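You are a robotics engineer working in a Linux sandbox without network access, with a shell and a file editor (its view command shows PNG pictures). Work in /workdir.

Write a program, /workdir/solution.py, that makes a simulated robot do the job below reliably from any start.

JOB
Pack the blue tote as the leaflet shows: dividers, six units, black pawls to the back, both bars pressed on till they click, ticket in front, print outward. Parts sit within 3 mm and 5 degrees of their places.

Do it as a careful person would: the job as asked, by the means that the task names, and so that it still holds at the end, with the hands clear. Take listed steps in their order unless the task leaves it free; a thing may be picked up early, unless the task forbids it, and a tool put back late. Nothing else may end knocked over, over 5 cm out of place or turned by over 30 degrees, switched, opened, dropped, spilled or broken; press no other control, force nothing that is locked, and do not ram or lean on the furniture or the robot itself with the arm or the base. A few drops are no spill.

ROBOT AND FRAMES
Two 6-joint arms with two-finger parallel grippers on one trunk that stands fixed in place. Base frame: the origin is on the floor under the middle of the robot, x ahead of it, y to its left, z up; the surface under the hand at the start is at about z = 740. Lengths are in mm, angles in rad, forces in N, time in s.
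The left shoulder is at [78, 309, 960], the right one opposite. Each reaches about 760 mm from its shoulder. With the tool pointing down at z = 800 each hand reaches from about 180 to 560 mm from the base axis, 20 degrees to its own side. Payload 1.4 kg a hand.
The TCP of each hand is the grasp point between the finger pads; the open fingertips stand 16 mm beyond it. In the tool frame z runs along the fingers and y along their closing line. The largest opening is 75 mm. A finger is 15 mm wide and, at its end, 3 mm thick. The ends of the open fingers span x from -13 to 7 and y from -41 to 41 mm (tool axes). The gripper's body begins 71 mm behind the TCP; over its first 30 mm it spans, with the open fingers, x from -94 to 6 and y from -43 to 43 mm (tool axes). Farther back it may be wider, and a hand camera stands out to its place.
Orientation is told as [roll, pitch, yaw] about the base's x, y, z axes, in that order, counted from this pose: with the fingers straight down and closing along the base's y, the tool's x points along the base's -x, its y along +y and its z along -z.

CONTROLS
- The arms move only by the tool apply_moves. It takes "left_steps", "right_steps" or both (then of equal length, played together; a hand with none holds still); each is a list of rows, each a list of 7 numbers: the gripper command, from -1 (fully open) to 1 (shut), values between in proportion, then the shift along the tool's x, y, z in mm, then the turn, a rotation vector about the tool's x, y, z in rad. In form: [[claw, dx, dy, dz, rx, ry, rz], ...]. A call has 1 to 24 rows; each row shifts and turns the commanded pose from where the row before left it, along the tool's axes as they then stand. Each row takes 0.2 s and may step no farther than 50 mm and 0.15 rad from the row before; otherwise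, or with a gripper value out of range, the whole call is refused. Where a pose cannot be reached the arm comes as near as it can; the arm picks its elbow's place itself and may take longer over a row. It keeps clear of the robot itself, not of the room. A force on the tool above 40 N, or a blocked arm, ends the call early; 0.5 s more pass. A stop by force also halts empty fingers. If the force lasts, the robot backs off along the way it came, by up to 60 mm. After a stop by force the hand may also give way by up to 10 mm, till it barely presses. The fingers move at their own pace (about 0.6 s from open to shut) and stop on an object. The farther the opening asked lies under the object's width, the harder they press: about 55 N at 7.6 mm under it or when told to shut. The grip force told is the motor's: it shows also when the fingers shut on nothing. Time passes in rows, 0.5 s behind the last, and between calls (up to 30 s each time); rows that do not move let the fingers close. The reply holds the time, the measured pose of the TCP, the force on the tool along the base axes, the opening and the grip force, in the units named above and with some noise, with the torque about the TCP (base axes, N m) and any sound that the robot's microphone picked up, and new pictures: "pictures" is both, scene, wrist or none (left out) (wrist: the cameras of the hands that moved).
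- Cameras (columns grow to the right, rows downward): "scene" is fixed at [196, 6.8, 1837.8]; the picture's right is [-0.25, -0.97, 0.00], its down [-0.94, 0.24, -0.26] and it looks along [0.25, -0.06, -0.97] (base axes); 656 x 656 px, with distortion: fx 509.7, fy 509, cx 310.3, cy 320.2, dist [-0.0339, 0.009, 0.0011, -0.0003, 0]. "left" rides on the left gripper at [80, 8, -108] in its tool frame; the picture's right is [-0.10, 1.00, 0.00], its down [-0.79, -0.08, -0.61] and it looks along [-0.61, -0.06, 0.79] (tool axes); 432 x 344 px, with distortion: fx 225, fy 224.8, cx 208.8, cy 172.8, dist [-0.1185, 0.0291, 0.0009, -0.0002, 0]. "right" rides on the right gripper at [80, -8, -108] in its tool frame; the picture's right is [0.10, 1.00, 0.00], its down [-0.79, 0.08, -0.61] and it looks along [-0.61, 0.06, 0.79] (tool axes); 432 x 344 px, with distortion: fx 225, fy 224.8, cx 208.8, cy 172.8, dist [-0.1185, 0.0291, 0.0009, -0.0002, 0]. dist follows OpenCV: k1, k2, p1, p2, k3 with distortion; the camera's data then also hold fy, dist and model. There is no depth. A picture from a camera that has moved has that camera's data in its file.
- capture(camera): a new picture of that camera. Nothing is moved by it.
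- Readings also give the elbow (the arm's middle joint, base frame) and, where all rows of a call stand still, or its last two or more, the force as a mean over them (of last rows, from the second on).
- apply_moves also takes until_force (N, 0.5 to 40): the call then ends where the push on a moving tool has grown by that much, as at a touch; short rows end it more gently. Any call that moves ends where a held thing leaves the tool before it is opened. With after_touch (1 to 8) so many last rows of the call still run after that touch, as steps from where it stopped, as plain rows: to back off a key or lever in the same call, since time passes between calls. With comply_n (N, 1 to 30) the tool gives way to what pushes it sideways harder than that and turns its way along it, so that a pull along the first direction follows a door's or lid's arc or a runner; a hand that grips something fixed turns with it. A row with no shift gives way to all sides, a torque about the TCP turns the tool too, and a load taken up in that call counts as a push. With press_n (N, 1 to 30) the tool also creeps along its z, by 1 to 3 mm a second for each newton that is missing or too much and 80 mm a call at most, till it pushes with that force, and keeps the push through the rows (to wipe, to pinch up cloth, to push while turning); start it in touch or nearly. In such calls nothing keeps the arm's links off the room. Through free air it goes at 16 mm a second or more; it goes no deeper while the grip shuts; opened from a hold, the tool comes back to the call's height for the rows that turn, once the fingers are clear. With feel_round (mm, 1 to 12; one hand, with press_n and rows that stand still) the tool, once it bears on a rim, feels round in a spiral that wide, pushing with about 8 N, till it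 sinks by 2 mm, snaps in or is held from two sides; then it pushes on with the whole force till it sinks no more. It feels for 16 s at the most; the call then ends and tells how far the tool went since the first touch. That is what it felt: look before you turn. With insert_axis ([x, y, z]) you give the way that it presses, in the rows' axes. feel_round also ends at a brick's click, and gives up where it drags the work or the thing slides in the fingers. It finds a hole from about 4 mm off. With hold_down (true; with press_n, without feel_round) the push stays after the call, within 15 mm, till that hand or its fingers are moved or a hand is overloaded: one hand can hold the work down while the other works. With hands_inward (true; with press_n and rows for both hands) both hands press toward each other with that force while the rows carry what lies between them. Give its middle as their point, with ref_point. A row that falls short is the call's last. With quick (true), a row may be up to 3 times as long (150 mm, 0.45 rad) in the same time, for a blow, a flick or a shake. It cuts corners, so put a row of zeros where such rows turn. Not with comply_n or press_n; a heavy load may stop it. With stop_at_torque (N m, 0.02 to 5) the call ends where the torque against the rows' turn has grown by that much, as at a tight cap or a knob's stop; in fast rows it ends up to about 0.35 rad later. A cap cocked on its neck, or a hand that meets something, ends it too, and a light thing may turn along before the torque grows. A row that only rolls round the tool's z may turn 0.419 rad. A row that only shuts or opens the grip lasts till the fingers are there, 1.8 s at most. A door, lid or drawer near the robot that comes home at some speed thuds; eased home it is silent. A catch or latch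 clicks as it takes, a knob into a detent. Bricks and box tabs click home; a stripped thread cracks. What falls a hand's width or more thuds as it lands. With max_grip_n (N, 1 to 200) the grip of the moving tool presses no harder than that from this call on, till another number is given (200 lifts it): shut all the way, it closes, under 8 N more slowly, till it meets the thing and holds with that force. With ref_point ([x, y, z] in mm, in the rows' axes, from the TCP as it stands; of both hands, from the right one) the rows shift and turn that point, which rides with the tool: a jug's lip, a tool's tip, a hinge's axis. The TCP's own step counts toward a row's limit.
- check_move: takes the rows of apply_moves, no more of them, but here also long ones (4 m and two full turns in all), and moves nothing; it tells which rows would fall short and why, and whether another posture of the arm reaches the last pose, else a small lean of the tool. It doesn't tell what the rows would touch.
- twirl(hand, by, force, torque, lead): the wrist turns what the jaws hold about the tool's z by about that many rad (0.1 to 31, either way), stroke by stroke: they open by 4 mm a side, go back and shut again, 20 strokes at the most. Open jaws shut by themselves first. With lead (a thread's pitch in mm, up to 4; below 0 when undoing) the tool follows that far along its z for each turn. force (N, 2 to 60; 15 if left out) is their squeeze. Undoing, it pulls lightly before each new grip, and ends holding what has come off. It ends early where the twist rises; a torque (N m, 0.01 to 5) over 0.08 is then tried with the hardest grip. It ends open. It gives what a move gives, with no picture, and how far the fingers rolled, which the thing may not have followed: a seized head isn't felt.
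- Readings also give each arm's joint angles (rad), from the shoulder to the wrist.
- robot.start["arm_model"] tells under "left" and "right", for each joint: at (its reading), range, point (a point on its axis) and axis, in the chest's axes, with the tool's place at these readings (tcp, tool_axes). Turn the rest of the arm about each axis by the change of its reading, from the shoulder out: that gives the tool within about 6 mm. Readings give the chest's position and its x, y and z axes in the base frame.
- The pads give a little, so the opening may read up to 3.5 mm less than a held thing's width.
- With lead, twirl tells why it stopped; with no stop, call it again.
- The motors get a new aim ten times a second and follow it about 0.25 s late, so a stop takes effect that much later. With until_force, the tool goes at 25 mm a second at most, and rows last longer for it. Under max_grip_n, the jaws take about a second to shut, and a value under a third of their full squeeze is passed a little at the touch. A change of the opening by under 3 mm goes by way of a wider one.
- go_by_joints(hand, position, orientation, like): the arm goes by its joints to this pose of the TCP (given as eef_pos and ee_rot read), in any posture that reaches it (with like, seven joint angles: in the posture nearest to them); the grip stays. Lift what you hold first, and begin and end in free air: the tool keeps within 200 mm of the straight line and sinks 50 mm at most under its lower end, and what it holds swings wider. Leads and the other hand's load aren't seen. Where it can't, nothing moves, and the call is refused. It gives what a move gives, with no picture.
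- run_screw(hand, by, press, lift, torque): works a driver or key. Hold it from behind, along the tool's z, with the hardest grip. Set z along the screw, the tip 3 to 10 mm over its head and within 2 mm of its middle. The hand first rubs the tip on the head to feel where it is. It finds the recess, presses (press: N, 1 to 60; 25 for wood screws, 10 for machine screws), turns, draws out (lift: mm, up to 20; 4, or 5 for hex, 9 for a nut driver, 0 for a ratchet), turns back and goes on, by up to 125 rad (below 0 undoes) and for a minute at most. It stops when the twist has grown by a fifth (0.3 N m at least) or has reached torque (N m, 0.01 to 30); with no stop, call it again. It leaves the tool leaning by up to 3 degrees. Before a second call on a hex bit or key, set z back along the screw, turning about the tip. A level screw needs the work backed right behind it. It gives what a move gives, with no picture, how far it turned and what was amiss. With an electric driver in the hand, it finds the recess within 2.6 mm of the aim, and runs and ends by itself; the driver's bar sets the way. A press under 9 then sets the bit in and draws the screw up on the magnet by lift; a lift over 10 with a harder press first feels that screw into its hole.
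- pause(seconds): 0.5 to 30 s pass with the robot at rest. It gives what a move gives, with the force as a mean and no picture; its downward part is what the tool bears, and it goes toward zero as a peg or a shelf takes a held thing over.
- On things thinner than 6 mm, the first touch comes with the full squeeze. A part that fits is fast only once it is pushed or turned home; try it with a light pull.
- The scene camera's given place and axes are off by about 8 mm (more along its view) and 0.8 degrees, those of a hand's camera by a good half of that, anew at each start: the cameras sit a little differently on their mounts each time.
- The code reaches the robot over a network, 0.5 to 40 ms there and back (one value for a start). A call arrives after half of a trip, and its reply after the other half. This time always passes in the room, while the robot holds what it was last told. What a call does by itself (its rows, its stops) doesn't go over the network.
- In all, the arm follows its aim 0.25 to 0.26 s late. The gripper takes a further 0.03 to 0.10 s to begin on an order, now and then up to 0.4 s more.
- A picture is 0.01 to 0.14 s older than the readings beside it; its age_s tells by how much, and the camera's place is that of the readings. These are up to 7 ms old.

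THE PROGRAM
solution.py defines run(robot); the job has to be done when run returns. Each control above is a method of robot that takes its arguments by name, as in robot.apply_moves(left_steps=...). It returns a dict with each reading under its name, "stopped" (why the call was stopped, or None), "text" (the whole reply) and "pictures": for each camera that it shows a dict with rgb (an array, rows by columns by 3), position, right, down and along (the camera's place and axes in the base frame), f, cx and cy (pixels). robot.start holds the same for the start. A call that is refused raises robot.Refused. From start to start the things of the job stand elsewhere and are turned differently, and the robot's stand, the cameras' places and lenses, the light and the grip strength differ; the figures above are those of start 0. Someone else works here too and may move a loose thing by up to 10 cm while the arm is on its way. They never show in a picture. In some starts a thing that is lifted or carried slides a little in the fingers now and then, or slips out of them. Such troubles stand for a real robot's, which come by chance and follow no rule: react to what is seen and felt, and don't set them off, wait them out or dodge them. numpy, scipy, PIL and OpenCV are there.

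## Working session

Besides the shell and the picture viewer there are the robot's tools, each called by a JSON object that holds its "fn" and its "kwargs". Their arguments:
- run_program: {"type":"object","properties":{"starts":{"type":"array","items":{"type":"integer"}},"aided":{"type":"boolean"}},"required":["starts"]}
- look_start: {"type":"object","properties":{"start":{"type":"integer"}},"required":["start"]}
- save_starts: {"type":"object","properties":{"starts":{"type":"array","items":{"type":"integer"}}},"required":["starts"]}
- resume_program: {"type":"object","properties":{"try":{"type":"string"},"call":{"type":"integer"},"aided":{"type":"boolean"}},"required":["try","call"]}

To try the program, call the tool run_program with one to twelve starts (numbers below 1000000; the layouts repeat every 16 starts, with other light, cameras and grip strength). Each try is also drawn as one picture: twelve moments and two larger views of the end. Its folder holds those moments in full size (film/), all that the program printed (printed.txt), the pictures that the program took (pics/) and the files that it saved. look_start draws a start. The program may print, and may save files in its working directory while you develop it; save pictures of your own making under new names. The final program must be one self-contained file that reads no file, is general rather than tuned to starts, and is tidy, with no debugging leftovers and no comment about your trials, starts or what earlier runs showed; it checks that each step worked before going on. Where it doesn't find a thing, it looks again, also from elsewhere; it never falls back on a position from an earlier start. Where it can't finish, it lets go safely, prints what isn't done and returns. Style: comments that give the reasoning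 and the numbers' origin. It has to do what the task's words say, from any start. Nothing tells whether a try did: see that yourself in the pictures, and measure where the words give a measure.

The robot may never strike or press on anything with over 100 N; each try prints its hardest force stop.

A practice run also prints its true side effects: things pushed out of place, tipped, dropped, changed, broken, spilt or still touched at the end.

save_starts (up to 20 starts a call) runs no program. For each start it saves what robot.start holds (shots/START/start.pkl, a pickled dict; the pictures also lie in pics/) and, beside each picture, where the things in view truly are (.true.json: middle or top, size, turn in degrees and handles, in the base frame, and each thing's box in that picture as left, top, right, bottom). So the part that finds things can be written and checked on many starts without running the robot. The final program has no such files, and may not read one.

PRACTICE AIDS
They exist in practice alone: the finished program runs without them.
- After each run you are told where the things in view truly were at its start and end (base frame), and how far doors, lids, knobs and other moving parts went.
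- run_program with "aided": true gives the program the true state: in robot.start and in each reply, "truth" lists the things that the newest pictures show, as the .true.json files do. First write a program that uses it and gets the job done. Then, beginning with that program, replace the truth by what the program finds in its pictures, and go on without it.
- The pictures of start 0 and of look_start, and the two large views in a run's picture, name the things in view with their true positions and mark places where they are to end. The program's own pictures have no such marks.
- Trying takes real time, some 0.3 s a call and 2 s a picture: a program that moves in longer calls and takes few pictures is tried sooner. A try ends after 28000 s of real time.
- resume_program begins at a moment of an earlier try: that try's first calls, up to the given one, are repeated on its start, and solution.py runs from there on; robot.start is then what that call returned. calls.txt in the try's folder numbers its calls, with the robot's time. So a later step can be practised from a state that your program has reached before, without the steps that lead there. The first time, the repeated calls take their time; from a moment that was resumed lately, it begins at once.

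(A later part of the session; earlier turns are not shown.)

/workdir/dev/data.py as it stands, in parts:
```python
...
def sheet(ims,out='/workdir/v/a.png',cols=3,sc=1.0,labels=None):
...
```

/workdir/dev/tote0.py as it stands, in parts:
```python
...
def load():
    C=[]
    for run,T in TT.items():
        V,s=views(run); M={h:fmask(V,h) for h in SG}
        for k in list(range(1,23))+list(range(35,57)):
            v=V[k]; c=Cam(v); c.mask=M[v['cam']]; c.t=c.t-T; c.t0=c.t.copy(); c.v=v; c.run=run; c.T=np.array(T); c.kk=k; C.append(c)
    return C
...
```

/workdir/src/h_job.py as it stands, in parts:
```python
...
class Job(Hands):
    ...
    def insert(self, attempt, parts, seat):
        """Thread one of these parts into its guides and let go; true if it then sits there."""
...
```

```bash
cd /workdir; cat src/h_job.py; cat dev/log_head.py dev/full.py dev/mk.sh dev/snap.py dev/sub.py dev/pic.py dev/tr.py dev/x1.py
```

```text
# ----------------------------------------------------------------------------
# The job
# ----------------------------------------------------------------------------

HALF_TURN = flat(0, 0, 0, np.pi)

# A strip's places in the tote's frame, as the leaflet shows them, and the way there: the
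# height at which it has just met its guides, the hover over that, the side from which
# the other hand watches, and how far (mm) it is held toward the wall behind it.
Seat = collections.namedtuple("Seat", "places entry hover watch_yaw snug")


def either_way(frame):
    return [frame, frame @ HALF_TURN]


LONG_SEAT = Seat(either_way(flat(0, 0, FLOOR, np.pi / 2)), SLOT_TOP - 1, 12, 40 * DEG, 0)
SHORT_SEATS = [Seat(either_way(flat(0, y, FLOOR)), SLOT_TOP - 1, 12, 75 * DEG, 0) for y in (SLOT_Y, -SLOT_Y)]
BAR_SEATS = [Seat(either_way(flat(0, y, TOTE_RIM)), TOTE_RIM + PIN_LENGTH - 1, 7, 80 * DEG, 0)
             for y in (SOCKET_Y, -SOCKET_Y)]
# The pocket ends 9 mm under the rim, so the tote's wall can guide the ticket into it.
TICKET_SEAT = Seat([flat(-108.5, 0, 14, np.pi / 2)], POCKET_TOP + 5, 1, 20 * DEG, 2.2)
SEATED = 3.8  # mm over its place: the cameras see a seated strip 1 to 2 mm high
# Cells that are hard to reach come first, while the others can still serve as stopovers.
CELLS = [flat(52.5 * x, 88.9 * y, FLOOR) for x, y in ((1, -1), (-1, -1), (1, 0), (1, 1), (-1, 0), (-1, 1))]
TUBE_IN_CELL = pose((3.8, 0, 0))  # a unit sits in the middle of its cell, its tube a little behind
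# Where an insertion has failed, the next aims lie round the first (mm along and across).
AIM_OFFSETS = [(0, 0), (0, 0), (1.2, 0), (-1.2, 0), (0, 1.2), (0, -1.2)]
TRIES = 8


class Job(Hands):
    def __init__(self, robot):
        super().__init__(robot)
        self.packed = {}  # part: its place in the tote's frame
        self.spots = []  # places on the table where units have stood

    def holder(self, part):
        return part.carrier if isinstance(part.carrier, Arm) else None

    def persist(self, step, *arguments):
        """Repeat a step until it says that it is done."""
        trouble = Trouble("a part does not stay in its place")
        for attempt in range(TRIES):
            try:
                if step(attempt, *arguments):
                    return
            except Trouble as error:
                trouble = error
                self.recover(error)
        raise trouble

    def recover(self, error):
        for arm in self.arms.values():
            if self.clearance(arm, arm.joints) < 12:
                if not arm.held and arm.asked_opening == 0:
                    arm.set_opening(arm.opening + 12)
                arm.move(raised(arm.tool, 50), 10, trust=0)
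        self.find_lost()

    def fetch(self, parts, places):
        """Take up whichever of these parts goes best to one of the places; give that place."""
        frames = [self.tote.frame @ goal for goal in places]
        for part in parts:
            arm = self.holder(part)
            if arm:
                return arm, max(places, key=lambda goal: arm.margin(self.target(arm, goal)))
        options = []
        for arm, part in itertools.product(self.arms.values(), parts):
            here = self.rate(arm, part, part.frame)
            for goal, frame in zip(places, frames):
                costs = here + self.rate(arm, part, frame) if np.isfinite(here).any() else here
                options.append((costs.min(), arm, part, part.grips[costs.argmin()], goal))
        cost, arm, part, grip, goal = min(options, key=lambda option: option[0])
        if cost == np.inf:
            raise Trouble(f"no grip takes the {part.name} to its place")
        self.pick(arm, part, grip)
        return arm, goal

    def insert(self, attempt, parts, seat):
        """Thread one of these parts into its guides and let go; true if it then sits there."""
        arm, goal = self.fetch([part for part in parts if part not in self.packed], seat.places)
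        part, entry = arm.held, seat.entry - goal[2, 3]
        cameras = self.watch(arm, self.target(arm, goal, entry), place(self.tote.frame @ goal, (0, 0, entry)),
                             seat.watch_yaw * arm.side)
        aim = goal @ pose((*AIM_OFFSETS[attempt % len(AIM_OFFSETS)], 0))
        self.approach(arm, raised(pose((seat.snug / 2, 0, 0)) @ aim, entry), seat.hover, 1, cameras,
                      pose((-2 * seat.snug, 0, 0)))
        for offset in AIM_OFFSETS[1:]:
            self.thread(arm, pose((seat.snug, 0, 0)) @ aim)
            self.look_at_load(arm, cameras, 1.5)
            height = self.misfit(part, goal)[:, 2].max()
            if height < SEATED or height > entry - 6:
                break
            aim = goal @ pose((*offset, 0))
            arm.move(self.target(arm, aim, height + 7), 4, trust=3.5)
        if height >= SEATED:
            arm.move(raised(arm.tool, entry + 25 - height), 8, trust=0)
            raise Trouble(f"the {part.name} does not go in")
        self.release(arm, self.tote.frame @ goal, [0.8, 0.8, 2, 0.02, 0.02, 0.005], self.tote)
        if not self.look_at(part, cameras):
            part.lose()
            raise Trouble(f"the {part.name} is not seen in its place")
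        if abs(self.misfit(part, goal)).max() < SEATED:
            self.packed[part] = goal
        return part in self.packed

    def latch_bar(self, attempt, goal):
        """Both pins snap together, at some 15 N; pressing on one end does nothing."""
        return self.press(place(goal, (0, 0, BAR_HEIGHT)), (8, 12, 16, 20, 24))

    def stopovers(self, unit):
        """Free places to turn a unit at, or to leave it for the other hand."""
        frames = [self.tote.frame @ cell @ turn @ TUBE_IN_CELL for cell in CELLS for turn in (np.eye(4), HALF_TURN)]
        frames += [flat(*spot, TABLE_Z, yaw) for spot in self.spots for yaw in np.arange(8) * 45 * DEG]
        outline = unit.shape.outline[unit.shape.outline[:, 2] < UNIT_BODY + 1][::4]
        return [frame for frame in frames if self.gap(place(frame, outline), [unit], 8) > 3.5]

    def next_leg(self, unit, goal, stopovers):
        """The first leg of the cheapest way to goal: its cost in all, arm, grip and end.
        A leg costs as much as an awkward grip."""
        frames, arms = [goal, unit.frame, *stopovers], list(self.arms.values())
        rates = np.array([[self.rate(arm, unit, frame) for frame in frames] for arm in arms])
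        legs = np.array([(rates + rates[:, [k]]).min((0, 2)) for k in range(len(frames))]) + 2.5
        remaining = np.r_[0, np.full(len(frames) - 1, np.inf)]
        for _ in range(2):
            remaining = np.minimum(remaining, (legs + remaining).min(1))
        end = (legs[1] + remaining).argmin()
        side, grip = np.unravel_index((rates[:, 1] + rates[:, end]).argmin(), rates[:, 1].shape)
        return legs[1, end] + remaining[end], arms[side], unit.grips[grip], frames[end]

    def put_unit(self, attempt, goal):
        """One leg on a unit's way to goal; true once it stands there."""
        loose = [unit for unit in self.units if unit not in self.packed]
        unit = next((unit for unit in loose if self.holder(unit)), None)
        if not unit:
            frame = self.tote.frame @ goal
            inside = [unit for unit in loose if np.linalg.norm((unit.frame - frame)[:2, 3]) < 30]
            plans = [(*self.next_leg(unit, frame, []), unit) for unit in inside or loose]
            if min(plan[0] for plan in plans) > 6:
                nearest = sorted(inside or loose, key=lambda unit: np.linalg.norm(unit.frame[:2, 3] - (300, frame[1, 3])))
                plans += [(*self.next_leg(unit, frame, self.stopovers(unit)), unit) for unit in nearest[:1]]
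            cost, arm, grip, end, unit = min(plans, key=lambda plan: plan[0])
            if cost == np.inf:
                raise Trouble("no grip takes a unit to its cell")
            self.leg_end = inv(self.tote.frame) @ end
            self.pick(arm, unit, grip)
        arm, end = self.holder(unit), self.leg_end
        self.approach(arm, end, 5, 3.5, [arm])
        in_tote = abs(end[1, 3]) < TOTE_Y
        self.release(arm, self.tote.frame @ end, standing(1.5, 0.03), self.tote if in_tote else None)
        if not self.see(self.picture(arm), [unit], [self.tote]):
            unit.lose()
            raise Trouble("a unit is not seen where it was set down")
        if self.unit_sits(unit, goal):
            self.packed[unit] = goal
        return unit in self.packed

    def unit_sits(self, unit, goal):
        """The task allows 3 mm and 5 degrees; the rest is left for the camera's error."""
        error = inv(self.tote.frame @ goal) @ unit.frame
        return np.linalg.norm(error[:2, 3]) < 2.0 and abs(yaw_of(error)) < 3 * DEG

    def pack(self):
        self.survey()
        self.spots = [unit.frame[:2, 3] for unit in self.located() if unit in self.units]
        self.persist(self.insert, [self.long], LONG_SEAT)
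        for seat in SHORT_SEATS:
            self.persist(self.insert, self.shorts, seat)
        for cell in CELLS:
            self.persist(self.put_unit, cell @ TUBE_IN_CELL)
        for seat in BAR_SEATS:
            self.persist(self.insert, self.bars, seat)
            self.persist(self.latch_bar, seat.places[0])
        self.persist(self.insert, [self.ticket], TICKET_SEAT)
        for arm in self.arms.values():
            self.park(arm)


import pickle as _pickle, time as _time, traceback as _tb, os as _os
np.set_printoptions(precision=1,suppress=True,linewidth=170)
LOG=open('log.txt','w',buffering=1); STATE={'calls':0,'pics':0,'clock':0,'truth':{}}
def P(*a): print(f"[{STATE['calls']} {STATE['clock']:.0f}s]",*a,file=LOG)
def extra(r): return [x for x in r['text'].split('\n') if x and not x.startswith(('left_','right_','chest','clock','truth','stops so far')) and 'joints allow' not in x]
class Logged:
    def __init__(s,robot):
        s._r=robot; s.start=robot.start; s.Refused=robot.Refused; s.log=[('start',{},robot.start)]
    def __getattr__(s,n):
        def f(**k):
            r=getattr(s._r,n)(**k); s.log.append((n,k,r)); STATE['calls']+=1; STATE['clock']=r.get('clock',STATE['clock'])
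            if r.get('truth'): STATE['truth']=r['truth']
            if n!='capture' and extra(r): P('  robot:',' | '.join(extra(r))[:300])
            return r
        return f
    def note(s,tag,**k): s.log.append(('note',dict(k,tag=tag),None))
    def save(s): _pickle.dump(s.log,open('log.pkl','wb'))
def _overlay(view,sc=2):
    e=view.fit.edges; im=cv2.resize(view.image.astype(np.uint8),None,fx=sc,fy=sc,interpolation=cv2.INTER_CUBIC)
    for p,g in zip(e.pixels,getattr(view.fit,'good',[])):
        cv2.circle(im,tuple(int(round(x)) for x in (p+.5)*sc-.5),1,(0,255,0) if g else (255,0,0),-1)
    return im[::-1,::-1] if im.shape[0]!=im.shape[1] else im
_os.makedirs('ov',exist_ok=True)
def fmt(F): return f"{F[:3,3]} r{rotvec(F[:3,:3])/DEG}"
def diff(A,B): return f"{A[:3,3]-B[:3,3]} r{rotvec(A[:3,:3]@B[:3,:3].T)/DEG}"
QUIET=[]
_see=Bench.see
def see(self,view,needed,helpers=(),accept=.55):
    if QUIET: return _see(self,view,needed,helpers,accept)
    rel=lambda t:inv(view.locate()[0])@t.frame
    before=[rel(t) for t in needed]; ok=_see(self,view,needed,helpers,accept); STATE['pics']+=1; n=STATE['pics']
    if hasattr(view,'fit'):
        cv2.imwrite(f'ov/{n:03d}.jpg',_overlay(view)[...,::-1]); C=view.locate()[0]
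        P(f'see#{n}',ok,' '.join(f'{t.name.replace("divider","").replace("hand ","").strip()}:{s:.2f}' for t,s in view.fit.shares.items() if not isinstance(t,HandPart) or s<.6),f'doubt {getattr(view.fit,"doubt",0):.1f}',*[diff(t.frame,C@b) for t,b in zip(needed[:1],before)])
    return ok
Bench.see=see
_move=Arm.move
def move(self,goal,*a,**k):
    t=self.tool; s=_move(self,goal,*a,**k); P(f'  move {self.name} by {goal[:3,3]-t[:3,3]} err',diff(self.tool,goal),'F',self.force,s or ''); return s
Arm.move=move
_aim=Arm.aim
def aim(self,goal,keys,tol):
    c=STATE['calls']; m0=self.landing(goal,keys)[1]; r=_aim(self,goal,keys,tol); P(f'  aim {r} in {STATE["calls"]-c}: {abs(m0[:-3]).max():.1f} ->',self.landing(goal,keys)[1]); return r
Arm.aim=aim
_land=Arm.land
def land(self,goal,keys,beyond):
    s=_land(self,goal,keys,beyond); P(f'  land {beyond} err',(place(self.tool,keys)-place(goal,keys)).ravel(),'F',self.force,s or ''); return s
Arm.land=land
def truth(j,part):
    tr=STATE['truth']; T=[t for t in tr if 'tote' in t['name']]; c=[x for x in tr if part.name in x['name']]
    mid=place(part.frame,(part.shape.low+part.shape.high)/2)
    if c:
        c=min(c,key=lambda x:np.linalg.norm(x['centre']-mid)); P('TRUTH',part.name,c['centre'],c['yaw'],c['tilt'],c['foot_top_z'],'tote',T and (T[0]['centre'][:2],T[0]['yaw']),'| est',fmt(inv(j.tote.frame)@part.frame))
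def _hook(cls,name,after=None,before=None):
    f=getattr(cls,name)
    def g(self,*a,**k):
        if before: before(self,*a)
        r=f(self,*a,**k)
        if after: after(self,r,*a)
        return r
    setattr(cls,name,g)
_hook(Hands,'pick',before=lambda j,arm,part,grip:P('PICK',arm.name,part.name,part.frame[:2,3],round(yaw_of(part.frame)/DEG),'tip',place(grip,TIP),'lean',round(np.arcsin(-grip[2,0])/DEG)),after=lambda j,r,arm,*a:P('  width',arm.opening))
_hook(Job,'recover',before=lambda j,e:P('TROUBLE',e))
_release=Hands.release
def release(j,arm,*a):
    STATE['released']=arm.held; _release(j,arm,*a)
Hands.release=release
_hook(Job,'insert',after=lambda j,r,*a:(P('INSERTED',r),truth(j,STATE['released'])))
_hook(Hands,'thread',after=lambda j,r,arm,goal:P('  threaded',j.misfit(arm.held,goal).ravel(),'F',arm.force))
_search=Survey.search
def search(j,part):
    P('SEARCH',part.name,fmt(part.last_seen)); j.robot.note('search',part=j.things.index(part),last=part.last_seen,state=_pickle.dumps(snapshot(j)))
    try: _search(j,part); P('FOUND',fmt(part.frame)); truth(j,part)
    except Trouble as e:
        for v in j.looks(part.last_seen[:3,3]): j.robot.note('look',camera=v.locate()[0])
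        P('TRUTHS',[(t['centre'],t['yaw'],t['tilt']) for t in STATE['truth'] if part.name in t['name']])
        raise RuntimeError('lost '+part.name)
Survey.search=search
def snapshot(j):
    name=lambda c:None if c is None else c.name
    return dict(belief=j.belief.copy(),things=[(t.nominal,name(t.carrier),getattr(t,'last_seen',None)) for t in j.things],
        packed={j.things.index(p):g for p,g in j.packed.items()},spots=j.spots,
        arms={n:{k:getattr(a,k) for k in ('command','mount','joints','play','opening','asked_opening','middle','friction','adrift')} for n,a in j.arms.items()})
_hook(Job,'unit_sits',after=lambda j,r,unit,goal:(P('SITS',r,diff(inv(j.tote.frame)@unit.frame,goal)),truth(j,unit)))
_hook(Arm,'push',after=lambda a,r,p,f:P('  push',f,a.force))
_hook(Hands,'look_at_load',after=lambda j,r,arm,*a:P('  load',fmt(inv(j.tote.frame)@arm.held.frame),'inhand',arm.belief.mean[arm.held.block]*[1,1,1,57,57,57]))
_hook(Survey,'choose',before=lambda *a:QUIET.append(1),after=lambda j,r,v,t,*a:(QUIET.clear(),P('choose',t.name,r,fmt(t.frame) if r else '')))
def logged(go):
    def run(robot):
        robot=Logged(robot); t0=_time.time()
        try: go(robot)
        except Exception: P(_tb.format_exc()); print(_tb.format_exc().strip().split("\n")[-1][-90:])
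        finally: robot.save(); P('real',_time.time()-t0,'cpu',_time.process_time())
    return run
def restore(robot,s):
    if isinstance(s,str): s=_pickle.load(open(f'/workdir/dev/snap_{s}.pkl','rb'))
    robot.start=s['start']; j=Job(robot); j.belief.restore(s['belief']); j.spots=s['spots']; j.leg_end=s.get('leg_end')
    who={**j.arms,'tote':j.tote,'rack':j.rack,None:None}
    for t,(nominal,carrier,last) in zip(j.things,s['things']):
        t.nominal,t.carrier,t.last_seen=nominal,who[carrier],last
        if carrier in j.arms: j.arms[carrier].held=t
    j.packed={j.things[k]:g for k,g in s['packed'].items()}
    for n,a in s['arms'].items():
        for k,v in a.items(): setattr(j.arms[n],k,v)
    return j
def T(name): return [(*[int(v) for v in x['centre']],int(x['yaw']),x['tilt']) for x in STATE['truth'] if name in x['name']]
def go(robot): Job(robot).pack()
run=logged(go)
#!/bin/bash
cd /workdir; cat src/[a-z]_*.py dev/log_head.py "$@" > solution.py; python -c "import ast;ast.parse(open('solution.py').read())"
"""snap.py RUN CALL [name]: replay a run's own program on its logged replies; save the job's state just before call CALL+1"""
import sys,os,pickle,glob,tempfile
os.environ.setdefault('OMP_NUM_THREADS','1'); os.environ.setdefault('OPENBLAS_NUM_THREADS','1')
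class Stop(BaseException): pass
def snapshot(j):
    name=lambda c:None if c is None else c.name
    return dict(belief=j.belief.copy(),things=[(t.nominal,name(t.carrier),getattr(t,'last_seen',None)) for t in j.things],
        packed={j.things.index(p):g for p,g in j.packed.items()},spots=j.spots,leg_end=getattr(j,'leg_end',None),
        arms={n:{k:getattr(a,k) for k in ('command','mount','joints','play','opening','asked_opening','middle','friction','adrift')} for n,a in j.arms.items()})
def make(run,call):
    d=glob.glob(f'/workdir/runs/{run}')[0]; L=[x for x in pickle.load(open(d+'/log.pkl','rb')) if x[0]!='note']
    os.chdir(tempfile.mkdtemp()); G={'__name__':'x'}; exec(compile(open(d+'/solution.py').read(),'sol','exec'),G); out={}
    class R:
        start=L[0][2]; Refused=type('Refused',(Exception,),{}); n=0
        def note(s,*a,**k): pass
        def __getattr__(s,name):
            def f(**k):
                if s.n==call:
                    out.update(snapshot(j),start=R.start)
                    if name=='apply_moves':   # the planned motion has already changed joints and command
                        for h,a in out['arms'].items(): a.update(saved[h])
                    raise Stop
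                s.n+=1; assert L[s.n][0]==name,(s.n,name,L[s.n][0]); return L[s.n][2]
            return f
    j=G['Job'](R()); saved={}; _call=j.call
    def call_(c,**k):
        r=_call(c,**k); saved.update({h:dict(command=a.command.copy(),joints=a.joints.copy(),play=a.play.copy(),asked_opening=a.asked_opening) for h,a in j.arms.items()}); return r
    j.call=call_
    try: j.pack()
    except Stop: pass
    return out
if __name__=='__main__':
    pickle.dump(make(sys.argv[1],int(sys.argv[2])),open(f'/workdir/dev/snap_{sys.argv[3] if len(sys.argv)>3 else "a"}.pkl','wb'))
def sub(f,a,b,n=1):
    f='/workdir/'+f; s=open(f).read(); assert s.count(a)>=1,(f,a); open(f,'w').write(s.replace(a,b) if n==0 else s.replace(a,b,n))
def between(f,a,b,new):
    f='/workdir/'+f; s=open(f).read(); i=s.index(a); j=s.index(b,i) if b else len(s); open(f,'w').write(s[:i]+new+s[j:])
import sys,pickle,glob,cv2,numpy as np
from data import sheet
# pic.py run call[:x0,y0,x1,y1] ... raw pictures by call number
L=[x for x in pickle.load(open(glob.glob(f'/workdir/runs/{sys.argv[1]}')[0]+'/log.pkl','rb')) if x[0]!='note']; ims=[]; W=int(sys.argv[2])
for a in sys.argv[3:]:
    n,*b=a.split(':'); im=list(L[int(n)][2]['pictures'].values())[0]['rgb']
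    if im.shape[0]!=im.shape[1]: im=im[::-1,::-1]
    h,w=im.shape[:2]; x0,y0,x1,y1=map(float,b[0].split(',')) if b else (0,0,1,1)
    c=im[int(y0*h):int(y1*h),int(x0*w):int(x1*w)]; ims.append(cv2.resize(c,None,fx=W/c.shape[1],fy=W/c.shape[1],interpolation=cv2.INTER_CUBIC))
sheet(ims,cols=max(1,1500//W),labels=[a.split(':')[0] for a in sys.argv[3:]])
import sys,pickle,glob,numpy as np
# tr.py run name : changes of the truth of things with that name
L=pickle.load(open(glob.glob(f'/workdir/runs/{sys.argv[1]}')[0]+'/log.pkl','rb')); last=None; c=0; lo,hi=(int(sys.argv[3]),int(sys.argv[4])) if len(sys.argv)>3 else (0,9999)
for n,k,r in L[1:]:
    if n=='note': continue
    c+=1; t=[(*[int(v) for v in x['centre']],int(x['yaw']),x['tilt']) for x in r.get('truth') or [] if sys.argv[2] in x['name']]
    if t and lo<=c<=hi:
        new=[x for x in t if not last or x not in last]
        if new: print(c,new)
    last=t or last
def go(robot):
    j=restore(robot,'a'); arm=j.right; part=arm.held; cams=[j.left,arm]; goal=LONG_SEAT.places[0]
    for dx,dy in ((0,0),(1.5,0),(-1.5,0),(0,1.5),(0,-1.5),(-1.5,1.5),(1.5,1.5),(-3,0),(3,0),(3,1.5)):
        aim=goal@pose((dx,dy,0)); P('X TRIAL along',dx,'across',dy)
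        j.approach(arm,raised(aim,53),12,0,cams); end=99
        for k in range(9):
            m=j.misfit(part,aim)
            if abs(m[:,:2]).max()>0.8: arm.move(j.target(arm,aim,m[:,2].mean()),trust=3.5)
            end=j.misfit(part,aim)[:,2].mean()-5
            arm.move(j.target(arm,aim,end),4,trust=3.5); j.picture(arm); m=j.misfit(part,goal)
            P('X',f'end {end:.0f}',m.ravel(),T('long'),T('tote'))
            if m[:,2].max()>end+4.5 or m[:,2].max()<27: break
        for k in range(2):
            arm.move(j.target(arm,aim,j.misfit(part,aim)[:,2].mean()+8),4,trust=3.5); j.picture(arm); P('X up',j.misfit(part,goal).ravel(),T('long'),T('tote'))
        if T('tote') and T('tote')[0][2]>773: P('X WEDGED'); return
        arm.move(j.target(arm,aim,78),8,trust=3.5)
run=logged(go)
```

```bash
cd /workdir; grep -n "TROUBLE" -B12 runs/015_start3/log.txt | head -40; grep -n capture runs/015_start3/calls.txt | awk -F: '$1>135 && $1<160' | cut -c1-120; grep -n "TROUBLE" -B8 runs/015_start115/log.txt | head -30; grep -n capture runs/015_start115/calls.txt | awk -F: '$1>360 && $1<380' | cut -c1-120
```

```text
129-[137 253s] TRUTH short divider [552.0, -80.0, 769.0] 0.0 0 [744.0, 794.0] tote ([552.0, -35.0], -90.0) | est [ -0.  -44.5   6.2] r[ 0.  -0.3  0. ]
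130-[137 253s] PICK left unit [715.4 298.3] 4 tip [ 5.  -2.9 45.1] lean 60
131-[140 260s] see#61 True unit:0.88 doubt 5.6 [ 2.8 -2.5  0.7] r[-0.1  0.   0.2]
132-[142 263s]   move left by [  2.   -0.8 -46.7] err [-0.5  0.8  2.1] r[-0.3 -0.   0.3] F [-1.8 -0.1 -0.3] 
133-[143 263s] see#62 True unit:0.67 doubt 2.5 [ 0.2 -0.4 -0.4] r[-0.1  0.1 -0.7]
134-[144 266s]   move left by [  1.4  -0.8 -31.9] err [-0.9 -0.8 -0.7] r[-0.1  0.2 -0.1] F [ 0.7 -0.2  0.9] 
135-[144 266s]   aim True in 0: 0.8 -> [ 0.7  0.8 -0.   0.1 -0.1  0.1]
136-[145 268s]   land 0 err [-0.2 -0.8  2.3] F [ 0.4 -0.4  0.1] 
137-[147 271s]   move left by [ 0.  0. 78.] err [ -2.5  -0.2 -10.4] r[-0.1  1.1 -0. ] F [ 2.1  0.8 -0.4] 
138-[147 271s]   width 24.5
139-[150 282s] see#63 True tote:0.81 doubt 2.8
140-[151 282s] see#64 True tote:0.75 doubt 0.6
141:[151 282s] TROUBLE the unit is not seen in the hand
142-[152 282s] see#65 True tote:0.73 doubt 1.0
143-[153 282s] see#66 True tote:0.77 doubt 0.5
144:[153 282s] TROUBLE the unit is not seen in the hand
145-[154 282s] see#67 True tote:0.79 doubt 0.9
146-[155 282s] see#68 True tote:0.77 doubt 0.5
147:[155 282s] TROUBLE the unit is not seen in the hand
148-[156 282s] see#69 True tote:0.77 doubt 1.0
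149-[157 282s] see#70 True tote:0.77 doubt 0.5
150:[157 282s] TROUBLE the unit is not seen in the hand
--
162-[171 308s] TRUTH unit [605.0, -122.0, 771.0] -179.0 0 [744.0, 798.0] tote ([552.0, -35.0], -90.0) | est [ 57.2 -88.7   4.1] r[-0.  -0.   0.1]
163-[171 308s] PICK left unit [556.7 175.4] 0 tip [ 2.9 -2.4 37.2] lean 40
164-[174 314s] see#75 True unit:0.77 tote:0.85 doubt 4.3 [ 0.4 -1.2 -0. ] r[-0.   0.  -1.2]
165-[176 317s]   move left by [  0.9   0.  -46.7] err [-0.1  0.1 -3.2] r[-0.   0.3 -0.2] F [-0.6 -0.7 -1.4] 
166-[177 317s] see#76 True unit:0.62 tote:0.85 doubt 1.6 [1.  0.1 0.4] r[-0.1 -0.1 -0.2]
167-[178 319s]   move left by [  2.5  -0.6 -25.5] err [ 0.1 -0.2  0.6] r[-0.   0.  -0.1] F [-0.2  0.9 -0.2] 
168-[178 319s]   aim True in 0: 0.1 -> [ 0.1  0.1 -0.   0.  -0.1  0. ]
169-[179 321s]   land 0 err [-0.3  0.2 -1.2] F [-0.5  0.2  0.2] 
170-[181 324s]   move left by [ 0.  0. 78.] err [-1.8 -0.1  0. ] r[ 0.1  0.7 -0. ] F [ 2.9 -0.2  0.2] 
171-[181 324s]   width 24.9
172-[183 328s] see#77 True tote:0.86 doubt 3.1
173-[184 328s] see#78 True tote:0.88 doubt 0.5
174:[184 328s] TROUBLE the unit is not seen in the hand
175-[185 328s] see#79 True tote:0.81 doubt 1.5
176-[186 328s] see#80 True tote:0.83 doubt 0.5
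177:[186 328s] TROUBLE the unit is not seen in the hand
178-[187 328s] see#81 True tote:0.79 doubt 1.5
136:136 252.8 s capture
137:137 253.0 s capture
140:140 260.4 s capture
143:143 263.4 s capture
150:150 282.3 s capture
151:151 283.1 s capture
152:152 284.1 s capture
153:153 285.2 s capture
154:154 286.5 s capture
155:155 287.5 s capture
156:156 289.1 s capture
157:157 290.0 s capture
159:159 292.7 s capture
321-[366 641s] see#112 True unit:0.50 doubt 1.9 [-0.2  0.5 -0.3] r[-0.   0.  -0.4]
322-[367 643s]   move left by [  2.   -0.2 -28.4] err [-0.2 -0.7  1.6] r[-0. -0. -0.] F [-0.8 -0.4  0.3] 
323-[367 643s]   aim True in 0: 0.6 -> [ 0.6  0.6 -0.  -0.  -0.1  0. ]
324-[368 645s]   land 0 err [ 0.1 -0.6  2.1] F [ 0.3 -0.6  0. ] 
325-[370 649s]   move left by [ 0.  0. 78.] err [-2.6  0.8 -9.9] r[ 0.2  1.2 -0. ] F [ 5.1 -2.2  0.1] 
326-[370 649s]   width 24.6
327-[372 654s] see#113 True tote:0.73 doubt 1.0
328-[373 654s] see#114 True tote:0.74 doubt 0.5
329:[373 654s] TROUBLE the unit is not seen in the hand
330-[375 658s] see#115 True tote:0.95 doubt 0.6
331-[376 658s] see#116 True tote:0.96 doubt 0.4
332:[376 658s] TROUBLE the unit is not seen in the hand
333-[378 660s] see#117 True tote:0.67 doubt 0.6
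334-[379 660s] see#118 True tote:0.68 doubt 0.4
335:[379 660s] TROUBLE the unit is not seen in the hand
336-[380 660s] see#119 True tote:0.68 doubt 0.5
337-[381 660s] see#120 True tote:0.68 doubt 0.4
338:[381 660s] TROUBLE the unit is not seen in the hand
339-[382 660s] see#121 True tote:0.68 doubt 0.5
340-[383 660s] see#122 True tote:0.66 doubt 0.4
341:[383 660s] TROUBLE the unit is not seen in the hand
342-[384 660s] see#123 True tote:0.67 doubt 0.5
343-[385 660s] see#124 True tote:0.67 doubt 0.4
344:[385 660s] TROUBLE the unit is not seen in the hand
345-[386 660s] see#125 True tote:0.67 doubt 0.5
346-[387 660s] see#126 True tote:0.65 doubt 0.4
347:[387 660s] TROUBLE the unit is not seen in the hand
348-[388 660s] see#127 True tote:0.64 doubt 0.5
349-[389 660s] see#128 True tote:0.66 doubt 0.4
350:[389 660s] TROUBLE the unit is not seen in the hand
363:363 637.5 s capture
366:366 640.9 s capture
372:372 654.4 s capture
373:373 655.3 s capture
375:375 658.0 s capture
376:376 658.3 s capture
378:378 660.2 s capture
379:379 661.2 s capture
```

View /workdir/start0/pics/000_scene.png

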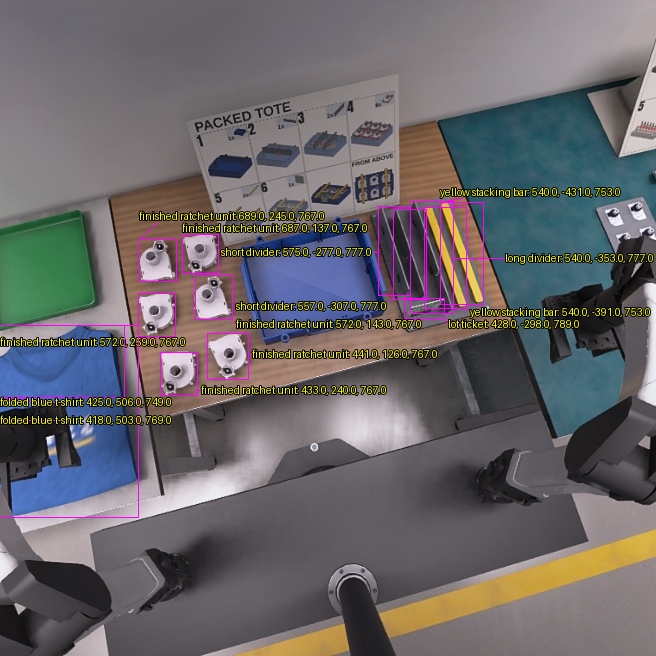

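```bash
cd /workdir/dev; cat data.py | head -40; python - <<'E'
import pickle,cv2,numpy as np,sys
sys.path.insert(0,'.')
from data import sheet
ims=[];lab=[]
for run,calls in (('015_start3',(150,183)),('015_start115',(372,379))):
    L=[x for x in pickle.load(open(f'/workdir/runs/{run}/log.pkl','rb')) if x[0]!='note']
    for c in calls:
        im=list(L[c][2]['pictures'].values())[0]['rgb'][::-1,::-1]
        ims.append(cv2.resize(im,None,fx=1.4,fy=1.4,interpolation=cv2.INTER_CUBIC)); lab.append(f'{run[4:]} {c}')
sheet(ims,cols=2,labels=lab)
E
```

```text
import pickle, numpy as np, cv2
from kin import *
np.set_printoptions(precision=2,suppress=True,linewidth=170)
def views(run):
    L=pickle.load(open(f'/workdir/runs/{run}/log.pkl','rb')); out=[]
    for n,k,r in L:
        if n=='capture':
            c=k['camera']; p=dict(r['pictures'][c]); p['cam']=c; p['last']=k['last']; p['cmd']=k['cmd']; p['truth']=r.get('truth'); out.append(p)
    return out,L[0][2]
def sheet(ims,out='/workdir/v/a.png',cols=3,sc=1.0,labels=None):
    ims=[cv2.resize(i,None,fx=sc,fy=sc,interpolation=cv2.INTER_CUBIC) if sc!=1 else i.copy() for i in ims]
    h=max(i.shape[0] for i in ims); w=max(i.shape[1] for i in ims); rows=(len(ims)+cols-1)//cols
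    W=np.zeros((rows*h,cols*w,3),np.uint8)
    for k,i in enumerate(ims):
        i=np.ascontiguousarray(i)
        if labels: cv2.putText(i,str(labels[k]),(3,14),0,.5,(255,255,0),1)
        W[k//cols*h:k//cols*h+i.shape[0],k%cols*w:k%cols*w+i.shape[1]]=i
    cv2.imwrite(out,W[...,::-1])
from vis0 import Cam, samp
def rect(c,o,ex,ey,w,h,sc):
    """view of the plane through o; ex = picture right, ey = picture up"""
    u,v=np.meshgrid(np.arange(-w/2,w/2,1/sc),-np.arange(-h/2,h/2,1/sc))
    P=np.array(o,float)+u[...,None]*np.array(ex,float)+v[...,None]*np.array(ey,float)
    uv=c.proj(P).astype(np.float32)
    return cv2.remap(c.img,uv[...,0],uv[...,1],cv2.INTER_CUBIC)
def grid(im,w,h,sc,st=10,lab=2,off=(0,0),sg=(1,1),al=.25):
    im=np.clip(im,0,255).astype(np.uint8).copy(); ov=im.copy(); tx=[]
    for k in range(-200,200):
        x=int(round((sg[0]*(k*st-off[0])+w/2)*sc)); y=int(round((h/2-sg[1]*(k*st-off[1]))*sc))
        if 0<=x<im.shape[1]:
            ov[:,x]=(255,255,0) if k%lab==0 else (255,255,255)
            if k%lab==0: tx.append((k*st,(x+1,im.shape[0]-3)))
        if 0<=y<im.shape[0]:
            ov[y]=(255,255,0) if k%lab==0 else (255,255,255)
            if k%lab==0: tx.append((k*st,(1,y-2)))
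    im=cv2.addWeighted(im,1-al,ov,al,0)
    for t,p in tx: cv2.putText(im,str(t),p,0,.4,(255,255,0),1)
    return im
```

View /workdir/v/a.png

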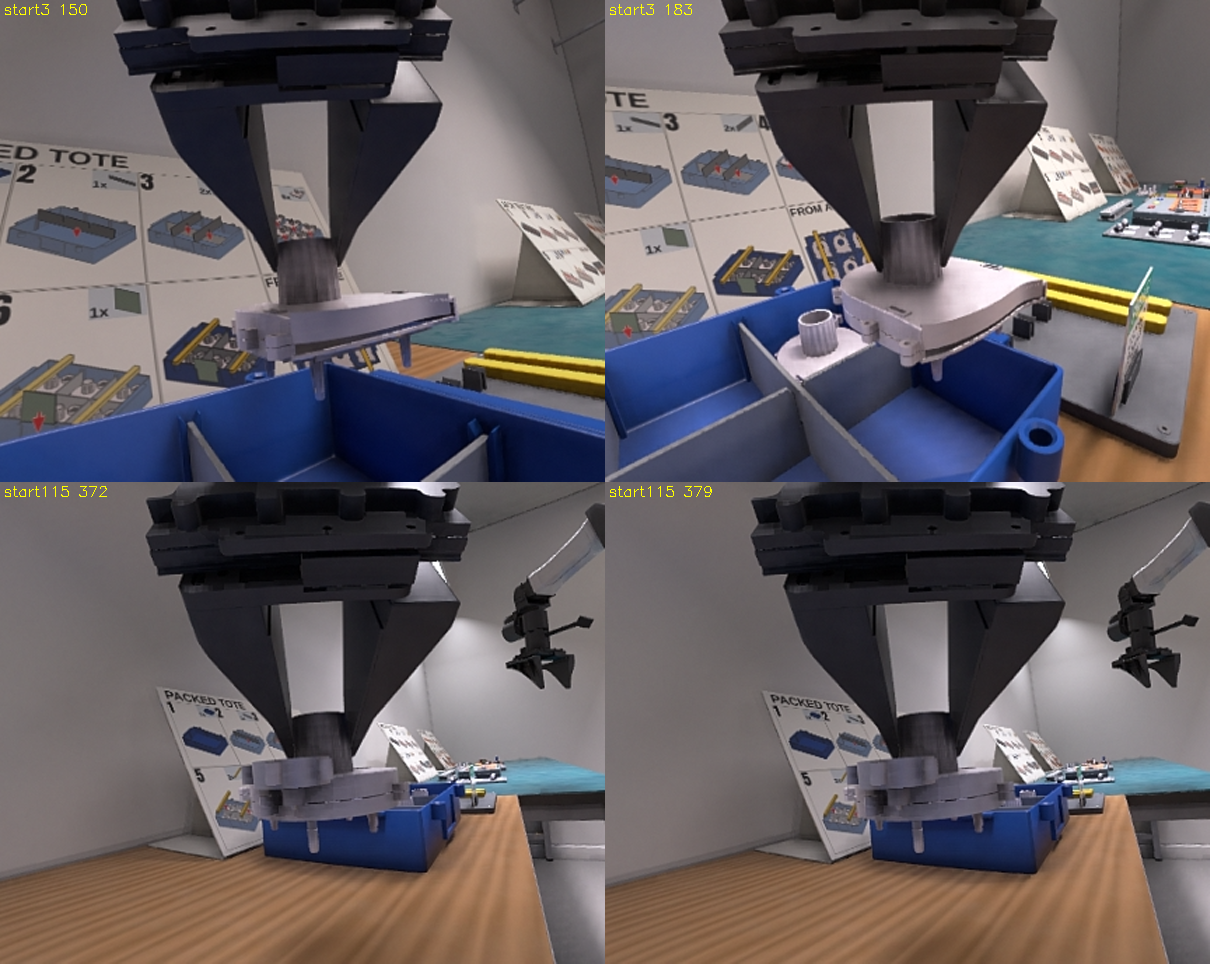

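```bash
cd /workdir; cat runs/01[35]_start*/log.txt | grep "robot:" | sed 's/^\[[^]]*\]//; s/[0-9.]\+/N/g' | sort | uniq -c | sort -rn | head -20
python - <<'E'
import pickle,glob,numpy as np,json
np.set_printoptions(precision=2,suppress=True,linewidth=170)
for d in sorted(glob.glob('/workdir/runs/015_start*')):
    L=[x for x in pickle.load(open(d+'/log.pkl','rb')) if x[0]!='note']
    out=[]
    for h in ('left','right'):
        seq=[]
        for n,k,r in L:
            w=r.get(h+'_gripper_width')
            if w is None: continue
            if w<3: seq.append(w)
            elif seq: out.append(f'{np.mean(seq):.2f}±{np.std(seq):.2f}'); seq=[]
    print(d[-8:],*out)
E
python - <<'E'
import glob,json,numpy as np
for d in sorted(glob.glob('/workdir/shots/*'),key=lambda s:int(s.split('/')[-1])):
    f=glob.glob(d+'/pics/*scene*.true.json')
    t=json.load(open(f[0])); t=t if isinstance(t,list) else t.get('things',t)
    try:
        T=[x for x in t if 'tote' in x['name']][0]
        print(d.split('/')[-1],[(int(x['centre'][0]-T['centre'][0]+12),int(x['centre'][1]-T['centre'][1]+272.5),int(x['yaw'])) for x in t if 'short' in x['name']],end=' ; ')
    except Exception as e: print(d,e)
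E
```

```text
     10    robot: heard: snap
5_start0 1.80±0.00 2.20±0.00 2.00±0.00
_start10 1.90±0.00
_start11 0.10±0.00 2.20±0.00 2.00±0.00 2.00±0.00 0.20±0.00 0.70±0.00
start115 1.80±0.00 2.20±0.00 1.91±0.03
_start13 2.20±0.00 2.40±0.00
_start14 2.00±0.00
5_start2 0.00±0.00 2.40±0.00 2.10±0.00 1.70±0.00 0.30±0.00 0.70±0.00
5_start3 2.00±0.00 2.00±0.00 2.03±0.11
5_start4 0.10±0.00 2.00±0.00 2.30±0.00 2.10±0.00 0.00±0.00 0.50±0.00
5_start5
5_start6 2.10±0.00
5_start8 1.90±0.00 2.10±0.00 1.70±0.00
/workdir/shots/0 list index out of range
1 [(35, 80, 0), (18, 39, -4)] ; 2 [(35, 80, 0), (35, 57, -1)] ; 3 [(34, 67, 2), (35, 42, 0)] ; 4 [(35, 80, 0), (10, 31, -3)] ; 5 [(35, 80, 0), (35, 42, 0)] ; /workdir/shots/6 list index out of range
/workdir/shots/7 list index out of range
8 [(36, 67, 3), (35, 42, 0)] ; /workdir/shots/9 list index out of range
10 [(35, 80, 0), (26, 26, -1)] ; 11 [(35, 80, 0), (30, 46, -4)] ; 12 [(27, 69, -4), (35, 42, 0)] ; 13 [(35, 80, 0), (21, 34, 1)] ; /workdir/shots/14 list index out of range
/workdir/shots/15 list index out of range
/workdir/shots/100 list index out of range
101 [(35, 80, 0), (35, 42, 0)] ; 102 [(35, 80, 0), (16, 54, -1)] ; /workdir/shots/103 list index out of range
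/workdir/shots/104 list index out of range
/workdir/shots/105 list index out of range
106 [(35, 80, 0), (26, 26, -1)] ; /workdir/shots/107 list index out of range
108 [(27, 69, -4), (35, 42, 0)] ; 109 [(35, 80, 0), (21, 34, 1)] ; /workdir/shots/110 list index out of range
/workdir/shots/111 list index out of range
/workdir/shots/112 list index out of range
/workdir/shots/113 list index out of range
114 [(35, 80, 0), (35, 57, -1)] ; /workdir/shots/115 list index out of range
/workdir/shots/116 list index out of range
117 [(35, 80, 0), (35, 42, 0)] ; 118 [(35, 80, 0), (16, 54, -1)] ; /workdir/shots/119 list index out of range
```

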